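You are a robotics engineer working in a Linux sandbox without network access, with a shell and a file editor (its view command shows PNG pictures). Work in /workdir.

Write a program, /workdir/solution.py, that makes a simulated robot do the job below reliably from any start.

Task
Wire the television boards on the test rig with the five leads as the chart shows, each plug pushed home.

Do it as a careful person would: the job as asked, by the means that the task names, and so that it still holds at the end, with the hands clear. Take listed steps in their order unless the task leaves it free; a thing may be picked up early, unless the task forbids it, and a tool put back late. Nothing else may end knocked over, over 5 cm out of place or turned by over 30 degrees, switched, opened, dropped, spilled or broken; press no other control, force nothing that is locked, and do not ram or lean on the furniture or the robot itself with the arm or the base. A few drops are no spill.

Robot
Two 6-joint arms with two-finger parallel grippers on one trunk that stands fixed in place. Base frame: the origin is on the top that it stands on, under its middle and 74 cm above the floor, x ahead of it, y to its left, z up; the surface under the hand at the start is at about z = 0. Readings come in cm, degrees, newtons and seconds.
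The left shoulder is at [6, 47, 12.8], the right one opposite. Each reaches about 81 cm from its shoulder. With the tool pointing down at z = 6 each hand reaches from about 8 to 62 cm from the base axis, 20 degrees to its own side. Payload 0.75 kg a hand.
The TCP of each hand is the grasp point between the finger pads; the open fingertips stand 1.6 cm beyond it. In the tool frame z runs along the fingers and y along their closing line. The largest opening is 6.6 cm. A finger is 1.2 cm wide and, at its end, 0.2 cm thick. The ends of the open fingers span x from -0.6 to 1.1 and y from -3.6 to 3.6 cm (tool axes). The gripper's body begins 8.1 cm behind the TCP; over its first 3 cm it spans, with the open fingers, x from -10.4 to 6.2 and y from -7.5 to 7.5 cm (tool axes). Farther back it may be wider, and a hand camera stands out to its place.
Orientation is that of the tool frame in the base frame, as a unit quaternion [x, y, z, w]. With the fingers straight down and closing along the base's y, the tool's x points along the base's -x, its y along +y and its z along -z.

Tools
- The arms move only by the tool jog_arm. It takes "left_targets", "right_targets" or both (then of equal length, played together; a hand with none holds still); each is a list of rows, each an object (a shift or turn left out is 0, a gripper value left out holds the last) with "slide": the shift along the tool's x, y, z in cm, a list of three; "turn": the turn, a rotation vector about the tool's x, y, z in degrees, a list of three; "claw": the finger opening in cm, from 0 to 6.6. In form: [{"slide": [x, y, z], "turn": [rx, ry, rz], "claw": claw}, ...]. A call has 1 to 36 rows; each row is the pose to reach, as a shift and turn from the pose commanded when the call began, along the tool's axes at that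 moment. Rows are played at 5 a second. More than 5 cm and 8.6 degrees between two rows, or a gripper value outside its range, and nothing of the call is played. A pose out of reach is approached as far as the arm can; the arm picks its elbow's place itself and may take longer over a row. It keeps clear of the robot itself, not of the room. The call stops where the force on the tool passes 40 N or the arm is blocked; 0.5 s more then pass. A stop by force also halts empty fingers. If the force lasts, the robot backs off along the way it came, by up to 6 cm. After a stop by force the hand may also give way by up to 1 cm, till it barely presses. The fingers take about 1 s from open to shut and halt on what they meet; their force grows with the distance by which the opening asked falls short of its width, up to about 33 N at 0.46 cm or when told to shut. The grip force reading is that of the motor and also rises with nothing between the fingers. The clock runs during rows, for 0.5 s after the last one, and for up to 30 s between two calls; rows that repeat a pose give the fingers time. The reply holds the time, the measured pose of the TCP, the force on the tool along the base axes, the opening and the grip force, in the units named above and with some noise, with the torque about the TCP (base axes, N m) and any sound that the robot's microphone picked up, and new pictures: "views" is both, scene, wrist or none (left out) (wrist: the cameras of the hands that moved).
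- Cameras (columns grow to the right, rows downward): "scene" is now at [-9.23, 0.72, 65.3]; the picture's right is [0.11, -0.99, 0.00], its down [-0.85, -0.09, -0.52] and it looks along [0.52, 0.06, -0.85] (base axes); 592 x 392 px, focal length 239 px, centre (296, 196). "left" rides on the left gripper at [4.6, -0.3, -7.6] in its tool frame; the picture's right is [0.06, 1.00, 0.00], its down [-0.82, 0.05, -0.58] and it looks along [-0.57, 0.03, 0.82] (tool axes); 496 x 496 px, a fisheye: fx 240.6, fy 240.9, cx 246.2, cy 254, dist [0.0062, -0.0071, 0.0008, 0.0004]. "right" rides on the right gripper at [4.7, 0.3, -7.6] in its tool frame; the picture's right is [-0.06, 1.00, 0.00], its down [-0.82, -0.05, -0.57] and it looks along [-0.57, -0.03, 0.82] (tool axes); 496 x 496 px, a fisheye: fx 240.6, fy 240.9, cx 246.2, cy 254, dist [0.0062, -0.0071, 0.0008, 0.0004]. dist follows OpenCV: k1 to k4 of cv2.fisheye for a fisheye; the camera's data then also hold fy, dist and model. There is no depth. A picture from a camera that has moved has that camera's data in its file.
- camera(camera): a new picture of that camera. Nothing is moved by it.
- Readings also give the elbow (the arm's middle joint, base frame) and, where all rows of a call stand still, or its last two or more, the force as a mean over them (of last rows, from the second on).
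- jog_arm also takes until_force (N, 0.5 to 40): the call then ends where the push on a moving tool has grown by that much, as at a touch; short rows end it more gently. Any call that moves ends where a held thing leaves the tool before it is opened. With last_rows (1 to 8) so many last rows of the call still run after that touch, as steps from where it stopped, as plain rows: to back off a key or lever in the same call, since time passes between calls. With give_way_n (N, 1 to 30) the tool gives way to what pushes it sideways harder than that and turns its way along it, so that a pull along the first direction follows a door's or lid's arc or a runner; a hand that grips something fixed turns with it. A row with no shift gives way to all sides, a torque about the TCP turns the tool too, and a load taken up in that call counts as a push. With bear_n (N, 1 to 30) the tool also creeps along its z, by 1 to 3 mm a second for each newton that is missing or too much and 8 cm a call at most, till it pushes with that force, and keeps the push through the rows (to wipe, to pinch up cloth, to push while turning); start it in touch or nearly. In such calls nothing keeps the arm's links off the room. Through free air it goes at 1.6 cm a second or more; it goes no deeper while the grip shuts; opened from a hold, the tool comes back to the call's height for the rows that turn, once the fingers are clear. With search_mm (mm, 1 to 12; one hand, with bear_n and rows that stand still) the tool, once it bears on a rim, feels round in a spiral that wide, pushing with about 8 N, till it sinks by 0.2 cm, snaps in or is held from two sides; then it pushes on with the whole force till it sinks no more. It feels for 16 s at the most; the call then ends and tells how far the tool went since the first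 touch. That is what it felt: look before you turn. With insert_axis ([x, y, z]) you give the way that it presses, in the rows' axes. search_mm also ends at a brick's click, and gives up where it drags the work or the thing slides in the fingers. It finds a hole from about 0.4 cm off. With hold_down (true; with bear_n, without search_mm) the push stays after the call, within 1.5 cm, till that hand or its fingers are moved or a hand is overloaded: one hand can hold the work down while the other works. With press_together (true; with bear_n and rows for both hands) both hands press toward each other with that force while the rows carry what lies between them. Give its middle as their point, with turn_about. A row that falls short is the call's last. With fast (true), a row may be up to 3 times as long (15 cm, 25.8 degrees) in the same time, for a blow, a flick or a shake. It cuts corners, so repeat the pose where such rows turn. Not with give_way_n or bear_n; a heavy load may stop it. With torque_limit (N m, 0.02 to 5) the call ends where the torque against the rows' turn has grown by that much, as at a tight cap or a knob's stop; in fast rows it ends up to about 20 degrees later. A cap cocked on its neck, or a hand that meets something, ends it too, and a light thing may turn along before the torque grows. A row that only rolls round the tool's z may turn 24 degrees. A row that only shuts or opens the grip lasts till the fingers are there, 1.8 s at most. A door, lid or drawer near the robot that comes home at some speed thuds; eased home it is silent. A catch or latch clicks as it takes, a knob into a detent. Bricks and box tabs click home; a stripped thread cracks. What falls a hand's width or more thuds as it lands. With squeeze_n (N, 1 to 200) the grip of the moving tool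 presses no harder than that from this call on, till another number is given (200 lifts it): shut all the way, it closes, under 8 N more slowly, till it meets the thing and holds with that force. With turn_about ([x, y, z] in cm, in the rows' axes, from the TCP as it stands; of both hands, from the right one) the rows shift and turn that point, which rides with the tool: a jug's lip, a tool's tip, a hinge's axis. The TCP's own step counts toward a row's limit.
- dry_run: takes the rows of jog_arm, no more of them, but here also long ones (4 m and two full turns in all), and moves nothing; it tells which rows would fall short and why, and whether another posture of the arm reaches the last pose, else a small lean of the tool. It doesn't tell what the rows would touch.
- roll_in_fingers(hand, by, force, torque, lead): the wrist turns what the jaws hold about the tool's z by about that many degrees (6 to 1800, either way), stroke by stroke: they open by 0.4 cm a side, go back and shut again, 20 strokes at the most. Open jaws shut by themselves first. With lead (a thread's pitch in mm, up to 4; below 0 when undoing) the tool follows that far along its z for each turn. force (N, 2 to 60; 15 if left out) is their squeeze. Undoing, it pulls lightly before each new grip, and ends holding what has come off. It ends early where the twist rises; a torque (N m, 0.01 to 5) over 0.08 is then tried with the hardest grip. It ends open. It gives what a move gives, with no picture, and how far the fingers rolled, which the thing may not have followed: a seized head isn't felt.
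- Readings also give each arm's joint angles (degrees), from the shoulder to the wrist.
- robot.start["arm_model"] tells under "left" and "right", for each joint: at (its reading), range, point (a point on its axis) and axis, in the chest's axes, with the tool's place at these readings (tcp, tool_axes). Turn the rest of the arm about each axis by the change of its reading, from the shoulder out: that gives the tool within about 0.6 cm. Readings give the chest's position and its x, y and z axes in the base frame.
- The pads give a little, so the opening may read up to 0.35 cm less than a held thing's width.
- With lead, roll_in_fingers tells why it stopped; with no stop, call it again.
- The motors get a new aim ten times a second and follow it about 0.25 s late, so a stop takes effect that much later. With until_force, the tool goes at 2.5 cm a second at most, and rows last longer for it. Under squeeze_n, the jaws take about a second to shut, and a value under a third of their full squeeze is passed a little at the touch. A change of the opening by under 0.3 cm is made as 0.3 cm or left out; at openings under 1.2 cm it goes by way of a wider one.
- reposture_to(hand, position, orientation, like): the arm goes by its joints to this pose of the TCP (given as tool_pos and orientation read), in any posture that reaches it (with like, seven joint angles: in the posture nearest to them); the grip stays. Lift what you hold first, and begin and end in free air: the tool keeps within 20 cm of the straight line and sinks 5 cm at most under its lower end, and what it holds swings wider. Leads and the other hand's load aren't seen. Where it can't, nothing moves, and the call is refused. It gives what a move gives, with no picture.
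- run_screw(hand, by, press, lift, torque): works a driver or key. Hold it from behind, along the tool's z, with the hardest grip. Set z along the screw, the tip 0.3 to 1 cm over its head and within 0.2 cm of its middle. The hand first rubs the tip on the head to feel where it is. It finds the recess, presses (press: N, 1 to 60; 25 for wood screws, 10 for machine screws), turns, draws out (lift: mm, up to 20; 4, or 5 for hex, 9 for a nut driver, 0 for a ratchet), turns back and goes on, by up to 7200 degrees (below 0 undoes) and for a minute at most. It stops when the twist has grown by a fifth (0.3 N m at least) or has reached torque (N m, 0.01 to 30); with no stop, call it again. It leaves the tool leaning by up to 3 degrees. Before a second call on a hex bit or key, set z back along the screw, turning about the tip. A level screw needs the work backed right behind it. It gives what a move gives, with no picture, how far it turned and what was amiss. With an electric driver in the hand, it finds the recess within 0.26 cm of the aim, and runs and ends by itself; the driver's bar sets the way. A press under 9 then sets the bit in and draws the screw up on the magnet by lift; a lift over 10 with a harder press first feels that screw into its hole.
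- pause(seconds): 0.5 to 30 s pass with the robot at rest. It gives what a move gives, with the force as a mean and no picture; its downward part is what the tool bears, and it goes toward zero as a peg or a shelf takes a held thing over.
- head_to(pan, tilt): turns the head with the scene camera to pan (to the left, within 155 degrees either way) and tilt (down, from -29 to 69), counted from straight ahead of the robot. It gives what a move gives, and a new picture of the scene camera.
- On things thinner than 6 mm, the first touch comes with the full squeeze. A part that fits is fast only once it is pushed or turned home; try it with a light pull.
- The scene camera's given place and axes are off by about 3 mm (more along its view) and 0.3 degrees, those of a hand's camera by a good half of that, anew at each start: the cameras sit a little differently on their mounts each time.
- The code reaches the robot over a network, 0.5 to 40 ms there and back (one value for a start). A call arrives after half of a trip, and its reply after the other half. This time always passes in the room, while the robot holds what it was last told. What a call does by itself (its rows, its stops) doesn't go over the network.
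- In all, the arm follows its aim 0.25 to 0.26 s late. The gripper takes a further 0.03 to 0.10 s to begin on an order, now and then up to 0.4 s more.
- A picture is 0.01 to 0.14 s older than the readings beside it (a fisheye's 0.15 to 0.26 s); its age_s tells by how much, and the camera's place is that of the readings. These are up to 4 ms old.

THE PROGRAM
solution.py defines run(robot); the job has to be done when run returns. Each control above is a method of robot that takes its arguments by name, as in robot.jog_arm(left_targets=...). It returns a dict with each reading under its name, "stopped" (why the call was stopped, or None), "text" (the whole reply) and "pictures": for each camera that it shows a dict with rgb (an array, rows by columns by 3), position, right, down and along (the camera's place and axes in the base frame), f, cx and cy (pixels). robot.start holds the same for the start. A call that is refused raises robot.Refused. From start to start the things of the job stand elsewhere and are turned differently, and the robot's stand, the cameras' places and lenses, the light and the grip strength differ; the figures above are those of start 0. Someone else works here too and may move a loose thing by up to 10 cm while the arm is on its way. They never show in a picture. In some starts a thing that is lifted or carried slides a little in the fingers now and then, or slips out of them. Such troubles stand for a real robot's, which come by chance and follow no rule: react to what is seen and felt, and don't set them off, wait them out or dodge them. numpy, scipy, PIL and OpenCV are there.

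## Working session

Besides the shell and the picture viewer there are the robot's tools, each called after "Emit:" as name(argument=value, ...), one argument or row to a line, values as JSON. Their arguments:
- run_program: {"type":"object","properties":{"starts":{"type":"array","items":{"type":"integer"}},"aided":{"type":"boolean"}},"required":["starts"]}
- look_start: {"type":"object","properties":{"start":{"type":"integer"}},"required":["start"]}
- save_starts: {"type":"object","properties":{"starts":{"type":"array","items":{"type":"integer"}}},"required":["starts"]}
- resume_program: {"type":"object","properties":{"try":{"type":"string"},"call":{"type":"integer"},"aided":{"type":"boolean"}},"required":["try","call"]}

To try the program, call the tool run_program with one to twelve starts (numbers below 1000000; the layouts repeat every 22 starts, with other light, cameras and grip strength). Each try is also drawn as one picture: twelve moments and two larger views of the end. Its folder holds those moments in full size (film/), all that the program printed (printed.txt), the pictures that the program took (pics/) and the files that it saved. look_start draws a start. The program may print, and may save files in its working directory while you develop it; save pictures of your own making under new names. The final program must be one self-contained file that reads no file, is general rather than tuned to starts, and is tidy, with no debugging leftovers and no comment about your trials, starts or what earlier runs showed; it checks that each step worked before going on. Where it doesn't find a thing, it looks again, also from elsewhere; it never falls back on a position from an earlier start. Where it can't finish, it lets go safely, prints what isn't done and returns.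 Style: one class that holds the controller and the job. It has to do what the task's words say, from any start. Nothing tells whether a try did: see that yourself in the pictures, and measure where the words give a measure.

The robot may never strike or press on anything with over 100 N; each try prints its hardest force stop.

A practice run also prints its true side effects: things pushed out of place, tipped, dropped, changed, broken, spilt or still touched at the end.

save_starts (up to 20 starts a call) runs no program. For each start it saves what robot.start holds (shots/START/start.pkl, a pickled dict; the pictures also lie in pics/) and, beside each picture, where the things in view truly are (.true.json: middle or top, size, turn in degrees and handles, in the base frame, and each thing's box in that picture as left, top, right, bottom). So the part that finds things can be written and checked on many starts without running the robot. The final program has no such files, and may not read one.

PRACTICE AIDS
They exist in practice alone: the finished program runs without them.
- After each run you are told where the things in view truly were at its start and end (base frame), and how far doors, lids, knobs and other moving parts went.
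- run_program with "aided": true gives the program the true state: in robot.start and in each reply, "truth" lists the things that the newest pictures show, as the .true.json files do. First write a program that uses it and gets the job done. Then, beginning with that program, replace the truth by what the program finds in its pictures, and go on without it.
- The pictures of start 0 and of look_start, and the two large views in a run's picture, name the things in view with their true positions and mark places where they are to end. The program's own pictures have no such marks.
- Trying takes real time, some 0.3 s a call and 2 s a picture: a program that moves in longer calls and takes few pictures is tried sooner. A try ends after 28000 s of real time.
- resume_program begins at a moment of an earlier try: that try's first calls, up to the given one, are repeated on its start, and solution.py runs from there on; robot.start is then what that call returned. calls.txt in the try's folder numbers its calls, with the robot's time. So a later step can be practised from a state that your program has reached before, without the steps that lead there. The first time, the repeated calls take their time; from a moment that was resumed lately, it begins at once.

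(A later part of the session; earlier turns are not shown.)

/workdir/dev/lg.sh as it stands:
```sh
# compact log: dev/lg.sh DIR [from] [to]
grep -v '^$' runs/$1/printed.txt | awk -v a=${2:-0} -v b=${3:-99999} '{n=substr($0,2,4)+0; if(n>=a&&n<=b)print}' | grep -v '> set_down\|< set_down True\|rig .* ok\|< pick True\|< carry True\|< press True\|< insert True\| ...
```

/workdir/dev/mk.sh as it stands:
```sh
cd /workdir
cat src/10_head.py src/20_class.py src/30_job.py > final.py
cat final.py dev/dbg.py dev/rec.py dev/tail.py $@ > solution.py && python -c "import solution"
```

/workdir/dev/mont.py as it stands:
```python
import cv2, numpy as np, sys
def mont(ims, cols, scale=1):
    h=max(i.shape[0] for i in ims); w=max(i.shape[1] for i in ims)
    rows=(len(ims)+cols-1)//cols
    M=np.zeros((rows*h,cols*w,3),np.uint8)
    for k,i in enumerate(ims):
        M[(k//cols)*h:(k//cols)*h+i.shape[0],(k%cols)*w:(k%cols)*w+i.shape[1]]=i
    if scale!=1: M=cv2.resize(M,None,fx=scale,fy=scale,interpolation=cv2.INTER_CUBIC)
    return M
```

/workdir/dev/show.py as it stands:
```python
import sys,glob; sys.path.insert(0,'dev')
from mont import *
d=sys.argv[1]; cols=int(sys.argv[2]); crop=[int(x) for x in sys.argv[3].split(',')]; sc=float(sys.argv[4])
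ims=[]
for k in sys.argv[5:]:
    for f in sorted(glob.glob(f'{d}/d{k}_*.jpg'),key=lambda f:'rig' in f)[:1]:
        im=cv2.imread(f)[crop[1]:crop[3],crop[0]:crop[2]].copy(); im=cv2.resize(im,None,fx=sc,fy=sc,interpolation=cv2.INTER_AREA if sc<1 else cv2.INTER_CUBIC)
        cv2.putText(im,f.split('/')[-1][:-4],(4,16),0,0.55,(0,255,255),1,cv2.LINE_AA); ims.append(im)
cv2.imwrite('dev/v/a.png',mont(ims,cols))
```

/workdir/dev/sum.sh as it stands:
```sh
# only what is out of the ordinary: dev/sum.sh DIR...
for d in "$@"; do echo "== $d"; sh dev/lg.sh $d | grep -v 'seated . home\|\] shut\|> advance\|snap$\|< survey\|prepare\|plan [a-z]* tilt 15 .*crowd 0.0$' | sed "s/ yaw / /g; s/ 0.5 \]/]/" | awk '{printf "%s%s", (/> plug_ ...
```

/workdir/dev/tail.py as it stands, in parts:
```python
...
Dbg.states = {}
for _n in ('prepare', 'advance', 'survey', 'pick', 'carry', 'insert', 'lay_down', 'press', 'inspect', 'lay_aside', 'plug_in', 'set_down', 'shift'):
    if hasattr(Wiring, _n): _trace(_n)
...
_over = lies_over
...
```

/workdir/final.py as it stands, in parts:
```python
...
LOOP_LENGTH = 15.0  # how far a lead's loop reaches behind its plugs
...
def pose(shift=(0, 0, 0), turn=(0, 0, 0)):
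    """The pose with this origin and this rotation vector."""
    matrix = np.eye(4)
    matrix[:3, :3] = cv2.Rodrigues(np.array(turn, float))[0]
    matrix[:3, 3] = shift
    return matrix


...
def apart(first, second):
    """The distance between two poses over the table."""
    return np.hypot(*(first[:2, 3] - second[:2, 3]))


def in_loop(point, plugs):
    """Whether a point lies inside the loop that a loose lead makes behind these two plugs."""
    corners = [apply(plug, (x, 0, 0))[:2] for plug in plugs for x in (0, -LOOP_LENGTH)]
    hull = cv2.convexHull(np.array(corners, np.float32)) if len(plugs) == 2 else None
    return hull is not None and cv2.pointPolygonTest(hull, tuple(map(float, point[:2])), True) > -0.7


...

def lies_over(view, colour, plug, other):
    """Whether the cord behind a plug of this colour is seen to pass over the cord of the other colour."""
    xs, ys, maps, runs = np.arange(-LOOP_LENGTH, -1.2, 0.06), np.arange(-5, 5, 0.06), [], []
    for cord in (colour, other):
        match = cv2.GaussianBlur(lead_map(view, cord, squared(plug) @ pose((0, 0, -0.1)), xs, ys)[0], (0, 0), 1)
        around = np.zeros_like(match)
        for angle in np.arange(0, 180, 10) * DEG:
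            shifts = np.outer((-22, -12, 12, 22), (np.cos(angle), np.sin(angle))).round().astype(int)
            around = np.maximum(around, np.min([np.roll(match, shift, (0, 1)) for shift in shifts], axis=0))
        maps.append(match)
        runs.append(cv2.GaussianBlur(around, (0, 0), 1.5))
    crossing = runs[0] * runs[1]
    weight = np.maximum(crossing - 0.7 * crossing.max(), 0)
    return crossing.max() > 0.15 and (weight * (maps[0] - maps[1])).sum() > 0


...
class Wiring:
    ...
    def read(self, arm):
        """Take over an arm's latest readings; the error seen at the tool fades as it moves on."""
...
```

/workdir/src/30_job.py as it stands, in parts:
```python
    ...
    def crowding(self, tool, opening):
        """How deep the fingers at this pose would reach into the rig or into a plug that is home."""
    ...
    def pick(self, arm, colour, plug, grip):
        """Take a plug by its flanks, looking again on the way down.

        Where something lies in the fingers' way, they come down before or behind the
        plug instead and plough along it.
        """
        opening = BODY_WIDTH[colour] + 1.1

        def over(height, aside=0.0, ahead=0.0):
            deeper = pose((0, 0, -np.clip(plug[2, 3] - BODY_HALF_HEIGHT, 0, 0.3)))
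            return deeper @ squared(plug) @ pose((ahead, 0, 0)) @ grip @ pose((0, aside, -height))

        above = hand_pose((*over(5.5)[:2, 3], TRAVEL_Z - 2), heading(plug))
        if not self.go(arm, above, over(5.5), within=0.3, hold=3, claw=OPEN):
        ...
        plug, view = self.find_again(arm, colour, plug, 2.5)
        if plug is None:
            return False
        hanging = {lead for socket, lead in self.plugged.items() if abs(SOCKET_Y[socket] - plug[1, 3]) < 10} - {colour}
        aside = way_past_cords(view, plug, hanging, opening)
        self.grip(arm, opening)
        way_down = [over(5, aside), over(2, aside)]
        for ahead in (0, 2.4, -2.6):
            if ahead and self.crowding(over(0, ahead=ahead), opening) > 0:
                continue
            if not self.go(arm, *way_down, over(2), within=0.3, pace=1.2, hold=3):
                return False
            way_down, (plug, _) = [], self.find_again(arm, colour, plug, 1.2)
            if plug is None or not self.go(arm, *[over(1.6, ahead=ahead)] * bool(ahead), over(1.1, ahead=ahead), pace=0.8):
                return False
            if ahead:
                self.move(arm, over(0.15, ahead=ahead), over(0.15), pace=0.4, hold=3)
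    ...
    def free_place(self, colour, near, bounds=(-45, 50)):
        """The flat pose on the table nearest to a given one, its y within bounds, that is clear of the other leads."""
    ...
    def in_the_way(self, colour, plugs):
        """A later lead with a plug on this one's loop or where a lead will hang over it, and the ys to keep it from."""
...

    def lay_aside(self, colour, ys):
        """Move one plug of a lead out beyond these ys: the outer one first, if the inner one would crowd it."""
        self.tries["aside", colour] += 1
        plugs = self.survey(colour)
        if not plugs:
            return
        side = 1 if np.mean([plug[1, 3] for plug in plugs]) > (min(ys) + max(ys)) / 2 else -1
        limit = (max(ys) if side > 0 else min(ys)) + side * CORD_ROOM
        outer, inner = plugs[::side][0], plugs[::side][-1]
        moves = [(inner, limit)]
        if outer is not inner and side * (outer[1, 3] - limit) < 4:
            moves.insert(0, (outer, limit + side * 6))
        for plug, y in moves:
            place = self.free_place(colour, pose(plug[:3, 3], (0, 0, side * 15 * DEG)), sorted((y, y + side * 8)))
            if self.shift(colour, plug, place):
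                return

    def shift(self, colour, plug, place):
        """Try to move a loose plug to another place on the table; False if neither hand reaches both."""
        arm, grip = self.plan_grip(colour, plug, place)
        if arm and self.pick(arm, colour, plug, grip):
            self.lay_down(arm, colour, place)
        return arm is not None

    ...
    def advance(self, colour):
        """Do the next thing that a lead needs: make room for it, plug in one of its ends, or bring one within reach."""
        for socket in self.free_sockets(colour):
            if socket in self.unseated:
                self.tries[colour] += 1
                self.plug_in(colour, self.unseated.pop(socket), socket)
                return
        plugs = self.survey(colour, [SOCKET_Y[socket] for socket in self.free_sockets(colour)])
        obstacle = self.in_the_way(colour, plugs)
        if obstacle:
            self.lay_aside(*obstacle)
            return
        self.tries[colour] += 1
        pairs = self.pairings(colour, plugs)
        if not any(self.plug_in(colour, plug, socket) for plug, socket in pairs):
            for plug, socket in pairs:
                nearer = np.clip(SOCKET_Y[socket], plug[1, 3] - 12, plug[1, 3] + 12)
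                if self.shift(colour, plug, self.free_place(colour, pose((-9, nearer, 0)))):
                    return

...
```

View /workdir/dev/v/a.png

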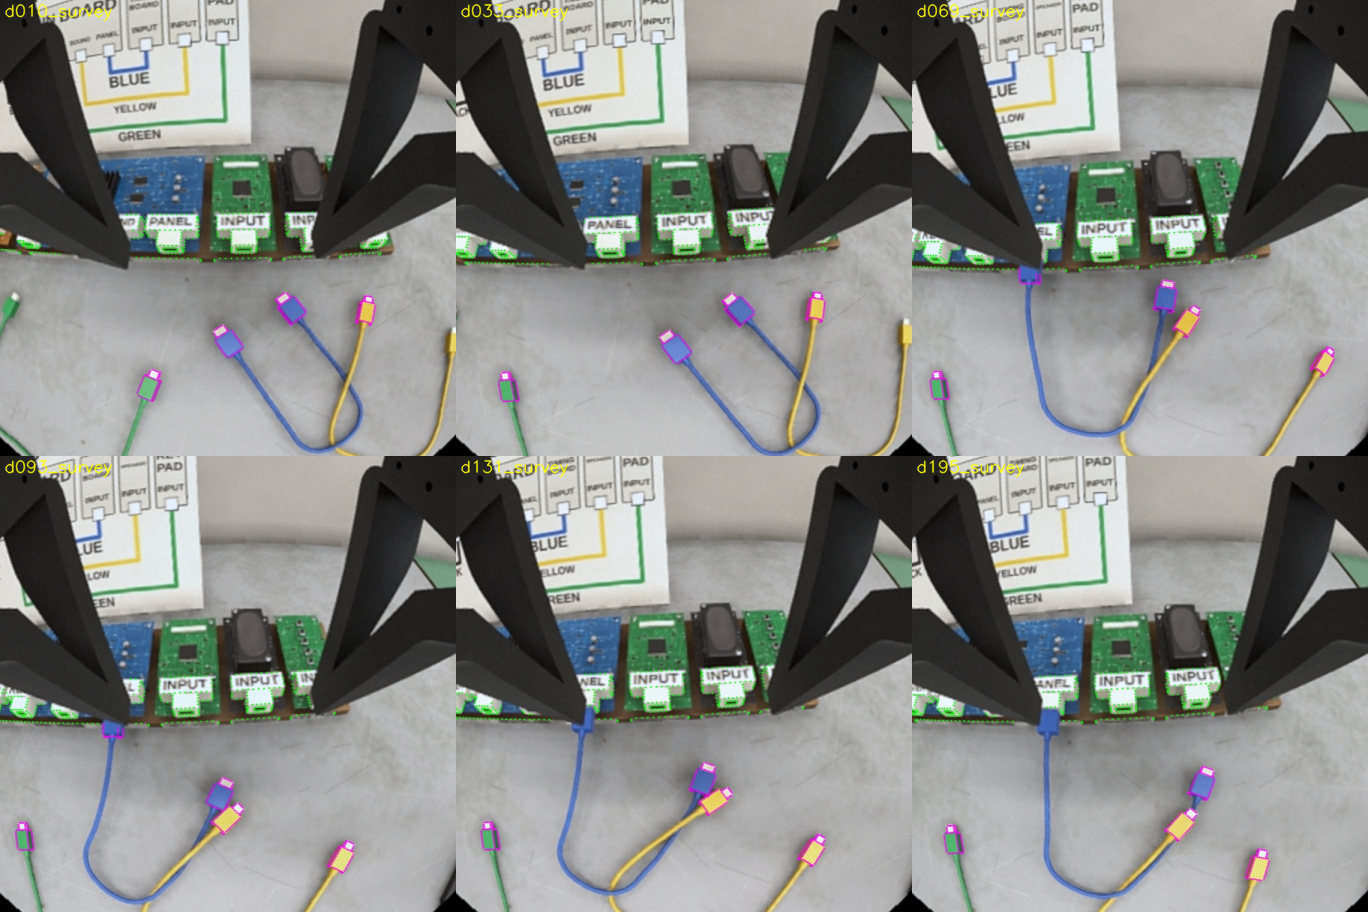

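```bash
cd /workdir && python - <<'E'
import re
p='src/10_head.py'; s=open(p).read()
s=s.replace('''def lies_over(view, colour, plug, other):
    """Whether the cord behind a plug of this colour is seen to pass over the cord of the other colour."""
    xs, ys, maps, runs = np.arange(-LOOP_LENGTH, -1.2, 0.06), np.arange(-5, 5, 0.06), [], []''',
'''def lies_over(view, colour, plug, other, length=LOOP_LENGTH):
    """Whether this length of cord behind a plug is seen to pass over the cord of the other colour."""
    xs, ys, maps, runs = np.arange(-length, -1.2, 0.06), np.arange(-5, 5, 0.06), [], []''')
open(p,'w').write(s)
p='src/30_job.py'; s=open(p).read()
s=s.replace('''            if ahead and self.crowding(over(0, ahead=ahead), opening) > 0:''','''            if ahead and self.crowding(over(0, ahead=abs(ahead)), opening) > 0:''')
s=s.replace('''        Where something lies in the fingers' way, they come down before or behind the
        plug instead and plough along it.
''','''        Where something lies in the fingers' way and there is room before the plug, they
        come down before or behind it instead and plough along it.
''')
s=s.replace('''    def lay_aside(self, colour, ys):''','''    def too_close(self, colour, plugs):
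        """Another lead and its plug that lies against one of these, or that their cord would drag there."""
        for other, fits in self.loose.items():
            for fit in fits if plugs and other != colour and self.tries["back", other] < 2 else ():
                gap = min(apart(fit.pose, plug) for plug in plugs)
                beside = gap < 8 and fit.pose[0, 3] > -8 and not in_loop(fit.pose[:3, 3], plugs)
                if gap < 3.2 or beside and lies_over(fit.view, other, fit.pose, colour, 10):
                    return other, fit.pose
        return None

    def draw_back(self, colour, plug):
        """Move a loose plug back along its cord."""
        self.tries["back", colour] += 1
        self.shift(colour, plug, self.free_place(colour, plug @ pose((-7, 0, 0))))

    def lay_aside(self, colour, ys):''')
s=s.replace('''        obstacle = self.in_the_way(colour, plugs)
        if obstacle:
            self.lay_aside(*obstacle)
            return
''','''        for find, clear in ((self.too_close, self.draw_back), (self.in_the_way, self.lay_aside)):
            obstacle = find(colour, plugs)
            if obstacle:
                clear(*obstacle)
                return
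''')
open(p,'w').write(s)
p='dev/tail.py'; s=open(p).read()
s=s.replace("'set_down', 'shift')","'set_down', 'shift', 'draw_back', 'tug')")
s=s.replace('''def lies_over(view, colour, plug, other):
    r = _over(view, colour, plug, other); W.p('OVER' if r else 'NOT OVER', colour, other); return r''','''def lies_over(view, colour, plug, other, *a):
    r = _over(view, colour, plug, other, *a); W.p('OVER' if r else 'NOT OVER', colour, other, *a); return r''')
open(p,'w').write(s)
E
sed -i 's#/> plug_in|> lay_aside/#/> plug_in|> lay_aside|> draw_back/#' dev/sum.sh; sh dev/mk.sh && grep -n "too_close" -A3 final.py | head -30; df -h /workdir | tail -1
```

```text
1193:    def too_close(self, colour, plugs):
1194-        """Another lead and its plug that lies against one of these, or that their cord would drag there."""
1195-        for other, fits in self.loose.items():
1196-            for fit in fits if plugs and other != colour and self.tries["back", other] < 2 else ():
--
1269:        for find, clear in ((self.too_close, self.draw_back), (self.in_the_way, self.lay_aside)):
1270-            obstacle = find(colour, plugs)
1271-            if obstacle:
1272-                clear(*obstacle)
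/dev/vda        252G  6.7G   75G   9% /
```

Emit:
run_program(
  starts=[132,154,176,139,141,142],
  aided=true,
)

```text
start 132: the program ran to its end; ended at 682 s after 503 calls; force stops 0; side effects: none; picture: runs/021_start132/film.png
truly, at the start (base frame, cm): red lead middle [18.8, 29.3, 0.3]; red plug middle [24.3, 36.0, 0.5], turned -60.0 degrees; red plug middle [27.3, 31.1, 0.5], turned -58.0 degrees; black lead middle [19.0, 26.0, 0.5]; black plug middle [27.7, 24.6, 0.5], turned -120.0 degrees; black plug middle [25.0, 20.1, 0.5], turned -111.0 degrees; blue lead middle [18.8, -20.1, 0.4]; blue plug middle [24.4, -12.9, 0.5], turned -56.0 degrees; blue plug middle [27.3, -18.5, 0.5], turned -56.0 degrees; yellow lead middle [15.5, -27.6, 0.4]; yellow plug middle [26.4, -25.9, 0.5], turned -111.0 degrees; yellow plug middle [21.5, -35.9, 0.5], turned -110.0 degrees; green lead middle [13.5, 5.2, 0.2]; green plug middle [25.7, 10.7, 0.5], turned -108.0 degrees; green plug middle [20.1, -6.5, 0.5], turned -108.0 degrees; wiring chart middle [55.4, 9.3, 11.5], turned -89.0 degrees
truly, at the end (base frame, cm): red lead middle [22.8, 24.9, 3.6]; red plug middle [30.9, 29.0, 4.1], turned -90.0 degrees; red plug middle [30.9, 20.7, 4.0], turned -90.0 degrees; black lead middle [22.8, 11.2, 3.2]; black plug middle [30.9, 14.8, 4.0], turned -90.0 degrees; black plug middle [30.9, 7.5, 4.0], turned -90.0 degrees; blue lead middle [23.0, -11.2, 2.2]; blue plug middle [30.9, -8.1, 4.0], turned -90.0 degrees; blue plug middle [30.9, -14.4, 3.9], turned -90.0 degrees; yellow lead middle [22.6, -12.0, 2.3]; yellow plug middle [30.9, -2.9, 3.9], turned -90.0 degrees; yellow plug middle [30.9, -20.6, 3.9], turned -90.0 degrees; green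 lead middle [23.2, -12.1, 2.8]; green plug middle [30.9, 2.3, 4.0], turned -90.0 degrees; green plug middle [30.9, -26.4, 4.0], turned -91.0 degrees; wiring chart middle [55.4, 9.3, 11.5], turned -89.0 degrees
0.02 -0.05 -0.01] yaw 0.8 roll 0.8 pitch -0.2
[495]  rig right ok 158 0.96 [-0.04 -0.01 -0.11] [-0.14  0.06  0.15] at [ -2.55 -17.1    9.97]
[495]  seated 7 home 32 0.84 [-0.11 -0.05  0.01] yaw 1.6 roll 1.7 pitch 1.4
[495]  seated 8 home 33 1.0 [-0.01 -0.03 -0.03] yaw -1.5 roll 0.7 pitch -0.0
[500]  rig right ok 106 0.95 [-0.04 -0.12 -0.12] [-0.23  0.32  0.11] at [ -2.53 -29.12  10.  ]
[500]  seated 9 home 39 0.85 [-0.01 -0.01  0.01] yaw 1.0 roll 1.9 pitch -1.2
All five leads are plugged home.

start 154: the program ran to its end; ended at 659 s after 492 calls; force stops 0; side effects: none; picture: runs/021_start154/film.png
truly, at the start (base frame, cm): red lead middle [18.8, 29.3, 0.3]; red plug middle [24.3, 36.0, 0.5], turned -60.0 degrees; red plug middle [27.3, 31.1, 0.5], turned -58.0 degrees; black lead middle [19.0, 26.0, 0.5]; black plug middle [27.7, 24.6, 0.5], turned -120.0 degrees; black plug middle [25.0, 20.1, 0.5], turned -111.0 degrees; blue lead middle [18.8, -20.1, 0.4]; blue plug middle [24.4, -12.9, 0.5], turned -56.0 degrees; blue plug middle [27.3, -18.5, 0.5], turned -56.0 degrees; yellow lead middle [15.5, -27.6, 0.4]; yellow plug middle [26.4, -25.9, 0.5], turned -111.0 degrees; yellow plug middle [21.5, -35.9, 0.5], turned -110.0 degrees; green lead middle [13.5, 5.2, 0.2]; green plug middle [25.7, 10.7, 0.5], turned -108.0 degrees; green plug middle [20.1, -6.5, 0.5], turned -108.0 degrees; wiring chart middle [55.4, 9.3, 11.5], turned -89.0 degrees
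truly, at the end (base frame, cm): red lead middle [22.9, 24.9, 2.9]; red plug middle [30.9, 29.0, 4.0], turned -90.0 degrees; red plug middle [30.9, 20.7, 3.9], turned -90.0 degrees; black lead middle [22.8, 11.2, 3.2]; black plug middle [30.9, 14.8, 4.0], turned -90.0 degrees; black plug middle [30.9, 7.5, 4.0], turned -90.0 degrees; blue lead middle [22.9, -11.0, 2.5]; blue plug middle [30.9, -8.1, 4.0], turned -90.0 degrees; blue plug middle [30.9, -14.4, 4.0], turned -91.0 degrees; yellow lead middle [22.7, -12.7, 2.4]; yellow plug middle [30.9, -2.9, 4.0], turned -90.0 degrees; yellow plug middle [30.9, -20.6, 3.9], turned -90.0 degrees; green lead middle [23.1, -12.1, 3.1]; green plug middle [30.9, 2.3, 4.0], turned -90.0 degrees; green plug middle [30.9, -26.4, 4.0], turned -91.0 degrees; wiring chart middle [55.4, 9.3, 11.5], turned -89.0 degrees
0.02 -0.05 -0.01] yaw 0.5 roll 0.7 pitch -0.6
[484]  rig right ok 156 0.98 [-0.05 -0.01 -0.12] [-0.04  0.17  0.15] at [ -2.51 -17.09   9.89]
[484]  seated 7 home 43 0.86 [-0.02 -0.02  0.01] yaw 0.4 roll 1.7 pitch -0.4
[484]  seated 8 home 32 0.97 [-0.01 -0.05 -0.03] yaw -0.6 roll 0.6 pitch 0.4
[489]  rig right ok 99 0.97 [-0.07 -0.1  -0.11] [-0.39  0.26  0.08] at [ -2.43 -29.37   9.91]
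[489]  seated 9 home 39 0.85 [-0.01 -0.01 -0.  ] yaw 1.2 roll 2.2 pitch -0.8
All five leads are plugged home.

start 176: the program ran to its end; ended at 610 s after 462 calls; force stops 0; side effects: none; picture: runs/021_start176/film.png
truly, at the start (base frame, cm): red lead middle [18.8, 29.3, 0.3]; red plug middle [24.3, 36.0, 0.5], turned -60.0 degrees; red plug middle [27.3, 31.1, 0.5], turned -58.0 degrees; black lead middle [19.0, 26.0, 0.5]; black plug middle [27.7, 24.6, 0.5], turned -120.0 degrees; black plug middle [25.0, 20.1, 0.5], turned -111.0 degrees; blue lead middle [18.8, -20.1, 0.4]; blue plug middle [24.4, -12.9, 0.5], turned -56.0 degrees; blue plug middle [27.3, -18.5, 0.5], turned -56.0 degrees; yellow lead middle [15.5, -27.6, 0.4]; yellow plug middle [26.4, -25.9, 0.5], turned -111.0 degrees; yellow plug middle [21.5, -35.9, 0.5], turned -110.0 degrees; green lead middle [13.5, 5.2, 0.2]; green plug middle [25.7, 10.7, 0.5], turned -108.0 degrees; green plug middle [20.1, -6.5, 0.5], turned -108.0 degrees; wiring chart middle [55.4, 9.3, 11.5], turned -89.0 degrees
truly, at the end (base frame, cm): red lead middle [22.8, 24.9, 2.9]; red plug middle [30.9, 29.0, 3.9], turned -90.0 degrees; red plug middle [30.9, 20.7, 4.0], turned -90.0 degrees; black lead middle [22.8, 11.2, 3.0]; black plug middle [30.9, 14.8, 4.0], turned -90.0 degrees; black plug middle [31.0, 7.5, 4.0], turned -90.0 degrees; blue lead middle [22.9, -11.2, 2.3]; blue plug middle [30.9, -8.1, 4.0], turned -90.0 degrees; blue plug middle [30.9, -14.4, 3.9], turned -90.0 degrees; yellow lead middle [22.6, -11.9, 2.4]; yellow plug middle [30.9, -3.0, 4.0], turned -89.0 degrees; yellow plug middle [30.9, -20.6, 3.9], turned -91.0 degrees; green lead middle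 [23.1, -12.0, 2.9]; green plug middle [30.9, 2.3, 4.0], turned -90.0 degrees; green plug middle [30.9, -26.4, 4.0], turned -91.0 degrees; wiring chart middle [55.4, 9.3, 11.5], turned -89.0 degrees
[ 0.   -0.04 -0.01] yaw 0.5 roll 0.7 pitch 0.1
[454]  rig right ok 143 0.96 [-0.03 -0.02 -0.06] [-0.1   0.02  0.26] at [ -2.52 -17.3    9.75]
[454]  seated 7 home 42 0.84 [-0.11 -0.04 -0.  ] yaw 1.8 roll 1.8 pitch 1.1
[454]  seated 8 home 33 1.0 [-0.02 -0.04 -0.03] yaw -2.7 roll 0.4 pitch 0.0
[459]  rig right ok 101 0.94 [-0.01 -0.1  -0.15] [-0.35  0.28 -0.  ] at [ -2.55 -29.25   9.96]
[459]  seated 9 home 39 0.85 [-0.01 -0.01  0.01] yaw 0.9 roll 1.9 pitch -1.1
All five leads are plugged home.

start 139: the program ran to its end; ended at 738 s after 553 calls; force stops 0; side effects: none; picture: runs/021_start139/film.png
truly, at the start (base frame, cm): red lead middle [27.3, 35.8, 0.3]; red plug middle [36.0, 34.2, 0.5], turned -121.0 degrees; red plug middle [32.6, 28.7, 0.5], turned -121.0 degrees; black lead middle [22.7, 18.7, 0.3]; black plug middle [30.6, 22.8, 0.5], turned -84.0 degrees; black plug middle [31.2, 16.3, 0.5], turned -84.0 degrees; blue lead middle [20.5, -13.9, 0.4]; blue plug middle [25.9, -6.9, 0.5], turned -60.0 degrees; blue plug middle [29.3, -12.6, 0.5], turned -60.0 degrees; yellow lead middle [17.2, -28.1, 0.3]; yellow plug middle [22.6, -18.8, 0.5], turned -63.0 degrees; yellow plug middle [27.8, -29.0, 0.5], turned -63.0 degrees; green lead middle [20.0, -1.2, 0.2]; green plug middle [26.0, 10.8, 0.5], turned -69.0 degrees; green plug middle [32.5, -6.0, 0.5], turned -69.0 degrees; wiring chart middle [59.9, -16.4, 11.5], turned -92.0 degrees
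truly, at the end (base frame, cm): red lead middle [27.9, 19.9, 2.9]; red plug middle [36.0, 24.0, 4.0], turned -90.0 degrees; red plug middle [35.9, 15.7, 4.0], turned -90.0 degrees; black lead middle [27.8, 6.2, 3.1]; black plug middle [35.9, 9.8, 4.0], turned -90.0 degrees; black plug middle [35.9, 2.5, 4.0], turned -90.0 degrees; blue lead middle [27.9, -16.2, 2.5]; blue plug middle [35.9, -13.1, 4.0], turned -90.0 degrees; blue plug middle [35.9, -19.5, 4.0], turned -90.0 degrees; yellow lead middle [27.6, -16.7, 2.6]; yellow plug middle [35.9, -8.0, 4.0], turned -90.0 degrees; yellow plug middle [35.9, -25.6, 4.0], turned -92.0 degrees; green lead middle [28.0, -17.0, 3.0]; green plug middle [35.9, -2.8, 4.0], turned -90.0 degrees; green plug middle [35.9, -31.4, 4.0], turned -94.0 degrees; wiring chart middle [59.9, -16.4, 11.5], turned -92.0 degrees
2 -0.06  0.  ] yaw 0.6 roll 0.2 pitch -1.5
[545]  rig right ok 159 0.95 [-0.03 -0.04 -0.13] [-0.15  0.06  0.02] at [ -2.42 -17.1   10.04]
[545]  seated 7 home 42 0.84 [ 0.   -0.04  0.  ] yaw 1.1 roll 1.4 pitch -2.0
[545]  seated 8 home 26 0.79 [-0.02 -0.02 -0.03] yaw -3.7 roll -1.3 pitch -0.6
[550]  rig right ok 107 0.96 [-0.03 -0.1  -0.19] [-0.32  0.26  0.12] at [ -2.59 -29.2    9.85]
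[550]  seated 9 home 33 1.0 [-0.04  0.09  0.  ] yaw -3.2 roll 0.3 pitch -3.3
All five leads are plugged home.

start 141: the program ran to its end; ended at 837 s after 640 calls; force stops 0; side effects: none; picture: runs/021_start141/film.png
truly, at the start (base frame, cm): red lead middle [26.9, 36.4, 0.4]; red plug middle [33.4, 43.1, 0.5], turned -63.0 degrees; red plug middle [35.2, 36.8, 0.6], turned -62.0 degrees; black lead middle [24.3, 29.1, 0.5]; black plug middle [32.7, 29.4, 0.5], turned -115.0 degrees; black plug middle [31.2, 22.7, 0.5], turned -114.0 degrees; blue lead middle [17.8, -17.4, 0.4]; blue plug middle [24.0, -11.0, 0.5], turned -65.0 degrees; blue plug middle [26.7, -17.0, 0.5], turned -65.0 degrees; yellow lead middle [18.9, -23.0, 0.3]; yellow plug middle [29.6, -23.1, 0.5], turned -123.0 degrees; yellow plug middle [23.3, -32.7, 0.5], turned -123.0 degrees; green lead middle [18.2, 2.9, 0.2]; green plug middle [28.2, 11.7, 0.5], turned -91.0 degrees; green plug middle [28.0, -6.3, 0.5], turned -91.0 degrees; wiring chart middle [59.5, 3.9, 11.5], turned -90.0 degrees
truly, at the end (base frame, cm): red lead middle [27.9, 24.8, 2.5]; red plug middle [35.9, 29.0, 3.9], turned -90.0 degrees; red plug middle [35.9, 20.7, 3.9], turned -90.0 degrees; black lead middle [27.8, 11.3, 2.8]; black plug middle [35.9, 14.8, 3.9], turned -90.0 degrees; black plug middle [35.9, 7.5, 4.0], turned -90.0 degrees; blue lead middle [27.9, -11.3, 2.5]; blue plug middle [35.9, -8.1, 4.0], turned -90.0 degrees; blue plug middle [35.9, -14.4, 4.0], turned -90.0 degrees; yellow lead middle [27.6, -11.7, 2.7]; yellow plug middle [35.9, -3.0, 4.0], turned -90.0 degrees; yellow plug middle [35.9, -20.6, 4.0], turned -90.0 degrees; green lead middle [28.1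, -12.1, 3.1]; green plug middle [35.9, 2.3, 4.0], turned -90.0 degrees; green plug middle [35.9, -26.4, 4.0], turned -90.0 degrees
02 -0.06 -0.  ] yaw 0.5 roll 0.6 pitch -1.3
[632]  rig right ok 153 0.97 [-0.02 -0.01 -0.11] [-0.2  -0.    0.18] at [ -2.42 -17.14  10.08]
[632]  seated 7 home 42 0.84 [-0.01 -0.04  0.01] yaw 1.7 roll 2.2 pitch -1.1
[632]  seated 8 home 29 0.88 [ 0.02 -0.06 -0.02] yaw -1.3 roll 0.6 pitch -1.6
[637]  rig right ok 105 0.97 [ 0.04 -0.05 -0.13] [-0.34  0.35  0.13] at [ -2.55 -29.18   9.98]
[637]  seated 9 home 41 0.89 [-0.   -0.02  0.01] yaw 2.0 roll 3.0 pitch -0.8
All five leads are plugged home.

start 142: the program ran to its end; ended at 671 s after 507 calls; force stops 0; side effects: none; picture: runs/021_start142/film.png
truly, at the start (base frame, cm): red lead middle [7.6, 31.3, 0.3]; red plug middle [15.1, 36.1, 0.5], turned -79.0 degrees; red plug middle [16.3, 29.7, 0.5], turned -79.0 degrees; black lead middle [18.4, 28.5, 0.3]; black plug middle [27.1, 30.4, 0.5], turned -99.0 degrees; black plug middle [26.0, 24.0, 0.5], turned -99.0 degrees; blue lead middle [14.2, -14.1, 0.4]; blue plug middle [22.3, -9.7, 0.5], turned -80.0 degrees; blue plug middle [22.2, -15.8, 0.6], turned -76.0 degrees; yellow lead middle [11.8, -23.6, 0.4]; yellow plug middle [21.6, -21.7, 0.5], turned -114.0 degrees; yellow plug middle [18.7, -32.1, 0.5], turned -110.0 degrees; green lead middle [15.3, 4.4, 0.2]; green plug middle [25.5, 13.0, 0.5], turned -93.0 degrees; green plug middle [24.7, -5.0, 0.5], turned -93.0 degrees; wiring chart middle [54.4, 1.7, 11.5], turned -90.0 degrees
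truly, at the end (base frame, cm): red lead middle [22.8, 24.9, 3.1]; red plug middle [30.9, 29.0, 4.0], turned -90.0 degrees; red plug middle [31.0, 20.7, 4.0], turned -90.0 degrees; black lead middle [22.8, 11.2, 3.0]; black plug middle [31.0, 14.8, 4.0], turned -90.0 degrees; black plug middle [31.0, 7.5, 4.0], turned -90.0 degrees; blue lead middle [24.6, -8.5, 2.5]; blue plug middle [30.9, -8.1, 3.9], turned -90.0 degrees; blue plug middle [30.9, -14.4, 4.0], turned -90.0 degrees; yellow lead middle [23.1, -12.3, 3.3]; yellow plug middle [30.9, -3.0, 4.0], turned -88.0 degrees; yellow plug middle [30.9, -20.6, 3.9], turned -90.0 degrees; green lead middle [23.0, -12.2, 2.6]; green plug middle [30.9, 2.3, 4.0], turned -89.0 degrees; green plug middle [30.9, -26.4, 4.0], turned -91.0 degrees
 5 home 33 1.0 [ 0.03 -0.03 -0.02] yaw 2.3 roll -1.2 pitch -0.9
[499]  seated 6 home 37 1.0 [-0.03 -0.   -0.  ] yaw -0.4 roll -0.2 pitch 0.5
[499]  seated 7 home 35 1.0 [ 0.02 -0.05  0.01] yaw 0.0 roll 0.1 pitch -1.2
[504]  rig right ok 143 0.99 [-0.05 -0.04 -0.07] [-0.2  -0.09 -0.13] at [ -2.46 -23.42  10.13]
[504]  seated 8 home 38 0.83 [-0.02 -0.03 -0.01] yaw 1.4 roll 1.3 pitch 0.2
[504]  seated 9 home 24 0.73 [ 0.02 -0.03 -0.02] yaw -1.1 roll 0.5 pitch -1.1
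All five leads are plugged home.
```

```bash
cd /workdir && sh dev/sum.sh 021_start132 021_start154 021_start176 | grep -v '^\[ *[0-9]*\] > plug_in [a-z]* \[[^]]*\] [-0-9.]* [0-9]  ;\[ *[0-9]*\] < plug_in True$' | cut -c1-700
```

```text
== 021_start132
  ;[ 10] OVER yellow blue 10
[ 10] > draw_back yellow [ -5.6 -25.6 0.5] -20.7  ;[ 10] > shift yellow [ -5.6 -25.6 0.5] -20.7 [-11. -24.13] -20.7  ;[ 22] > lay_down right yellow [-11. -24.13] -20.7  ;[ 26] < shift True
[ 31] > lay_aside green [-7.8, -14.2, -2.6, -20.4]  ;[ 34] > shift green [-11.87 -6.05] -18.1 [-12. 2.39 0.5 ] 15.0  ;[ 45] > lay_down right green [-12. 2.39] 15.0  ;[ 49] < shift True
[125] > plug_in yellow [ -8.15 -16.29] -34.7 5  ;[128] again TILTED [ -7.56 -16.37 1.5 ] -39.2 roll -20.2 pitch 19.9  ;[128] SIDESTEP -0.9  ;[131] again TILTED [ -7.41 -16.1 1.1 ] -28.1 roll -2.7 pitch 9.0  ;[142] held SLID 16 1.0 d [ 0.09 -0.01 -0.48] [-0.06 11.82 0.27] toe [ 0.21 -0. 0.22] tilt 27 w 1.3  ;[159] < plug_in True
[251] > plug_in green [-8.76 2.16] 51.7 4  ;[288] < plug_in True  ;[293] OVER red black 10
[293] > draw_back red [-4.72 31.25] 33.5  ;[293] > shift red [-4.72 31.25] 33.5 [-9. 29.39 0.5 ] 33.5  ;[307] > lay_down left red [-9. 29.39] 33.5  ;[311] < shift True
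[392] > plug_in red [-8.51 29.2] 21.0 1  ;[403] move F [-4.12, 1.27, 16.0] miss [ 0.04 -0.07 0.16]   ;[422] < press FAILED  ;The red plug did not snap into socket 2.  ;[437] < plug_in True
[442] > plug_in red [-8.86 34.23] 54.8 0  ;[449] rig left BAD 10 0.59 [0. 0. 0.] [0. 0. 0.] at [-9.18 33.54 3.94]  ;[474] < plug_in True  ;All five leads are plugged home.
== 021_start154
  ;[ 10] OVER yellow blue 10
[ 10] > draw_back yellow [ -5.61 -25.61] -21.3  ;[ 10] > shift yellow [ -5.61 -25.61] -21.3 [-11. -24.07 0.5 ] -21.3  ;[ 22] > lay_down right yellow [-11. -24.07] -21.3  ;[ 26] < shift True
[ 31] > lay_aside green [-7.8, -14.2, -2.6, -20.4]  ;[ 34] > shift green [-11.88 -6.05] -18.1 [-12. 2.39 0.5 ] 15.0  ;[ 45] > lay_down right green [-12. 2.39] 15.0  ;[ 49] < shift True
[ 90] > plug_in blue [ -1.41 -17.54] -8.5 7  ;[ 91] plan right tilt 15 slack 24.1 20.9 crowd 0.05  ;[121] < plug_in True
[129] > plug_in yellow [ -7.68 -16.41] -31.4 5  ;[132] again TILTED [ -7.8 -15.89 3.05] -29.8 roll -1.4 pitch -19.8  ;[132] SIDESTEP -1.2  ;[135] again TILTED [ -7.99 -15.77 3.11] -30.1 roll -2.8 pitch -22.4  ;[144] held BAD 21 1.0 d [ 0.4 -0.01 -0.45] [ -0. -27.09 -0.16] toe [0.07 0. 0.1 ] tilt -12 w 1.28  ;The yellow plug does not sit well in the fingers.  ;[144] < insert FAILED  ;[144] > lay_down right yellow [-9. -2.57] -0.0  ;[148] < plug_in True
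[156] > plug_in yellow [-7.24 -2.84] 24.0 5  ;[159] again TILTED [-7.21 -2.82 0.54] 23.0 roll 0.2 pitch -9.0  ;[163] again TILTED [-7.22 -2.84 0.57] 22.4 roll -0.5 pitch -9.1  ;[189] < plug_in True
[265] > plug_in green [-8.66 2.2] 52.2 4  ;[298] < plug_in True  ;[303] OVER red black 10
[303] > draw_back red [-4.71 31.27] 33.3  ;[303] > shift red [-4.71 31.27] 33.3 [-9. 29.43 0.5 ] 33.3  ;[315] > lay_down left red [-9. 29.43] 33.3  ;[319] < shift True
[428] > plug_in red [-8.78 34.35] 54.5 0  ;[435] rig left BAD 11 0.61 [0. 0. 0.] [0. 0. 0.] at [-9.19 33.72 3.93]  ;[463] < plug_in True  ;All five leads are plugged home.
== 021_start176
  ;[ 10] OVER yellow blue 10
[ 10] > draw_back yellow [ -5.58 -25.56] -21.3  ;[ 10] > shift yellow [ -5.58 -25.56] -21.3 [-11. -24.02 0.5 ] -21.3  ;[ 26] > lay_down right yellow [-11. -24.02] -21.3  ;[ 30] < shift True
[ 35] > lay_aside green [-7.8, -14.2, -2.6, -20.4]  ;[ 38] > shift green [-11.87 -6.05] -17.9 [-12. 2.39 0.5 ] 15.0  ;[ 53] > lay_down right green [-12. 2.39] 15.0  ;[ 57] < shift True
[ 99] > plug_in blue [ -1.42 -17.53] -8.0 7  ;[100] plan right tilt 15 slack 24.1 20.9 crowd 0.02  ;[130] < plug_in True
[138] > plug_in yellow [ -7.79 -16.29] -32.0 5  ;[141] again TILTED [ -7.05 -16.42 1.39] -35.5 roll -24.3 pitch 13.4  ;[141] SIDESTEP -0.6  ;[168] < plug_in True
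[242] > plug_in green [-8.66 2.28] 52.8 4  ;[267] move [21. 0. -3.64] F [-21.84, 1.87, 0.76] tip [0.19 0.06 0.14] stopped in row 4 (left hand): the arm was blocked; the commanded pose is now the measured one   ;[268] < press FAILED  ;The green plug did not snap into socket 5.  ;[286] < plug_in True  ;[292] NOT OVER red black 10
[394] > plug_in red [-7.63 35.79] 53.4 0  ;[433] < plug_in True  ;All five leads are plugged home.
```

```bash
cd /workdir && sh dev/sum.sh 021_start139 021_start141 021_start142 | grep -v '^\[ *[0-9]*\] > plug_in [a-z]* \[[^]]*\] [-0-9.]* [0-9]  ;\[ *[0-9]*\] < plug_in True$' | cut -c1-700
```

```text
== 021_start139
  ;[ 10] NOT OVER green blue 10
[ 10] > lay_aside yellow [-7.8, -14.2]  ;[ 13] > shift yellow [-14.47 -13.63] 27.2 [-13. -19.15 0.5 ] -15.0  ;[ 25] > lay_down right yellow [-13. -19.15] -15.0  ;[ 29] < shift True  ;[ 34] NOT OVER green blue 10
[ 34] > lay_aside green [-7.8, -14.2, -2.6, -20.4]  ;[ 37] > shift green [-4.56 -0.84] 19.5 [-6. 2.39 0.5 ] 15.0  ;[ 49] > lay_down right green [-6. 2.39] 15.0  ;[ 53] < shift True  ;[ 58] OVER green blue 10
[ 58] > draw_back green [-5.98 2.7] 29.8  ;[ 58] > shift green [-5.98 2.7] 29.8 [-13. 4.23 0.5 ] 29.8  ;[ 70] > lay_down right green [-13. 4.23] 29.8  ;[ 74] < shift True
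[150] > plug_in yellow [-12.92 -19.09] -6.7 5  ;[161] move F [-3.07, -2.06, 11.63] miss [0.04 0.08 0.11]   ;[183] < plug_in True
[265] > plug_in green [-12.78 2.1] 61.8 4  ;[302] < plug_in True  ;[308] NOT OVER red black 10
[426] > plug_in red [-5.82 33.55] 39.8 0  ;[457] < plug_in True  ;[483] seated 9 NOT HOME 32 0.97 [-0.07 0.18 0.02] -6.9 roll 0.6 pitch -2.7  ;[488] seated 9 NOT HOME 34 1.0 [-0.05 0.16 -0.02] -7.1 roll -0.7 pitch -1.8  ;The green plug is not home in socket 10.
[488] > plug_in green [ -1.05 -26.01 3.81] -7.1 roll -0.7 pitch -1.8 9  ;[503] move F [2.36, 1.99, -1.09] tip [-1.86 -0.19 -0.02] pop  ;[523] < plug_in True  ;All five leads are plugged home.
== 021_start141
  ;[ 10] NOT OVER yellow blue 10
[ 10] > lay_aside green [-7.8, -14.2, -2.6, -20.4]  ;[ 13] > shift green [-9.07 -5.98] -0.8 [-9. 2.39 0.5 ] 15.0  ;[ 29] > lay_down right green [-9. 2.39] 15.0  ;[ 33] < shift True  ;[ 38] NOT OVER yellow blue 10
[ 38] > plug_in blue [-13. -10.84] 25.1 6  ;[ 68] < plug_in True  ;[ 73] NOT OVER yellow blue 10
[264] > plug_in black [-5.82 23.19] -24.2 3  ;[298] < plug_in True  ;[303] OVER red black 10
[303] > draw_back red [-3.64 29.49] 61.7  ;[303] > shift red [-3.64 29.49] 61.7 [-7. 22.32 0.5 ] 61.7  ;[315] > lay_down left red [-7. 22.32] 61.7  ;[317] move F [-8.26, 6.59, 17.84] miss [-0.2 0.09 0.61]   ;[319] < shift True
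[480] > plug_in red [-11.04 27.88] 51.3 0  ;[512] < plug_in True  ;[517] NOT OVER black red 10
[579] > plug_in black [-4.23 24.81] 46.2 2  ;[580] plan left tilt 25 slack 24.6 20.9 crowd 0.0  ;[582] again TILTED [-4.34 24.69 0.89] 45.8 roll 0.7 pitch -23.3  ;[586] again TILTED [-4.23 24.77 0.82] 45.5 roll 0.9 pitch -24.4  ;[611] < plug_in True  ;All five leads are plugged home.
== 021_start142
  ;[ 10] NOT OVER green blue 10
[ 10] > lay_aside green [-7.8, -14.2, -2.6, -20.4]  ;[ 13] > shift green [-7.31 -4.67] -3.0 [-7. 2.39 0.5 ] 15.0  ;[ 26] > lay_down right green [-7. 2.39] 15.0  ;[ 30] < shift True
[227] > plug_in green [-8.85 2.17] 53.3 4  ;[263] < plug_in True  ;[268] OVER red black
[268] > lay_aside red [-7.8, -14.2, -2.6, -20.4, 2.6, -26.2, 15.1, 7.8, 30.8, 24.4]  ;[271] > shift red [-17.09 36.57] 11.2 [-6. 41.81 0.5 ] 15.0  ;[272] UNREACHABLE left [-17.26 36.53 1.95] left hand would fall short: row 1, 2 (row 1: the arm would meet the robot's body; short by 2.8 cm and 3.0 degrees; no clear posture reaches the las  ;[273] UNREACHABLE left [-17.56 36.47 1.99] left hand would fall short: row 1, 2 (row 1: the arm would meet the robot's body; short by 3.0 cm and 5.0 degrees; no clear posture reaches the las  ;[274] UNREACHABLE left [-16.96 36.59 1.86] left hand would fall short: row 1, 2 (row 1: the arm would meet the robot's body; short by 2.6 cm and 2.0 degrees; no clear
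[300] > draw_back red [-6.49 36.] 22.1  ;[300] > shift red [-6.49 36.] 22.1 [-6. 35.36 0.5 ] 22.1  ;[306] rig left BAD 12 1.0 [0. 0. 0.] [0. 0. 0.] at [-6.99 35.57 4.1 ]  ;[311] move F [-3.41, -0.59, 11.68] miss [-0.01 -0.06 0.18]   ;[313] > lay_down left red [-6. 35.36] 22.1  ;[317] < shift True  ;[322] OVER red black 10
[322] > draw_back red [-6.23 35.39] 21.9  ;[322] > shift red [-6.23 35.39] 21.9 [-6. 35.78 0.5 ] 21.9  ;[328] rig left BAD 13 1.0 [0. 0. 0.] [0. 0. 0.] at [-6.91 35.01 4.01]  ;[333] move F [-2.83, 0.8, 13.96] miss [ 0.09 -0.09 0.16]   ;[335] > lay_down left red [-6. 35.78] 21.9  ;[339] < shift True
[451] > plug_in red [-11.59 35.81] 71.0 0  ;[483] < plug_in True  ;All five leads are plugged home.
```

```bash
cd /workdir && sh dev/lg.sh 021_start141 296 612 | grep -v 'seated . home\|snap$' | cut -c1-150
```

```text
[298] < plug_in True
[298] > advance black
[303] < survey ['[-3.71 25.7 0.5 ] yaw 42.7']
[303] OVER red black 10
[303] > draw_back red [-3.64 29.49 0.5 ] yaw 61.7
[303] > shift red [-3.64 29.49 0.5 ] yaw 61.7 [-7. 22.32 0.5 ] yaw 61.7
[304] plan left tilt 15 slack 26.7 23.4 crowd 0.0
[315] shut 0.0 1.28 33.0 F [-0.8, 1.7, 1.0] at [-3.68 29.18 1.94]
[315] > lay_down left red [-7. 22.32 0.5 ] yaw 61.7
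[317] move F [-8.26, 6.59, 17.84] miss [-0.2 0.09 0.61] 
[319] < shift True
[319] > advance black
[347] < survey []
[347] > advance black
[373] < survey []
[373] > advance black
[399] < survey []
[399] > advance black
[425] < survey []
[425] > advance black
[451] < survey []
[451] > advance black
[477] < survey []
[477] > advance red
[480] < survey ['[-11.04 27.88 0.5 ] yaw 51.3', '[-6.17 21.91 0.5 ] yaw 47.9']
[480] > plug_in red [-11.04 27.88 0.5 ] yaw 51.3 0
[481] plan left tilt 15 slack 30.8 28.4 crowd 0.0
[491] shut 0.0 1.28 33.2 F [-3.0, 2.7, 5.2] at [-11.12 27.74 2.02]
[512] < plug_in True
[512] > advance red
[517] < survey ['[-5.02 14.37 0.5 ] yaw -42.0']
[517] NOT OVER black red 10
[517] > plug_in red [-5.02 14.37 0.5 ] yaw -42.0 1
[518] plan left tilt 15 slack 23.2 23.1 crowd 0.0
[531] shut 0.0 1.28 32.9 F [0.3, 0.7, 3.6] at [-5.18 14.5 2. ]
[552] < plug_in True
[573] > advance black
[579] < survey ['[-4.23 24.81 0.5 ] yaw 46.2']
[579] > plug_in black [-4.23 24.81 0.5 ] yaw 46.2 2
[580] plan left tilt 25 slack 24.6 20.9 crowd 0.0
[582] again TILTED [-4.34 24.69 0.89] yaw 45.8 roll 0.7 pitch -23.3
[586] again TILTED [-4.23 24.77 0.82] yaw 45.5 roll 0.9 pitch -24.4
[592] shut 0.0 1.6 33.2 F [0.3, 0.5, 3.2] at [-4.02 24.95 2.05]
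[611] < plug_in True
```

```bash
cd /workdir && ls runs/021_start141/d*survey* | sed 's/.*\/d//; s/_survey.jpg//' | tr '\n' ' '
```

```text
010 013 038 073 109 112 151 185 188 229 264 303 324 327 330 333 336 340 344 347 350 353 356 359 362 366 370 373 376 379 382 385 388 392 396 399 402 405 408 411 414 418 422 425 428 431 434 437 440 444 448 451 454 457 460 463 466 470 474 477 480 517 579 
```

```bash
cd /workdir && python dev/show.py runs/021_start141 3 120,140,880,900 0.6 264 303 324 330 517 579
```

```text
(no output)
```

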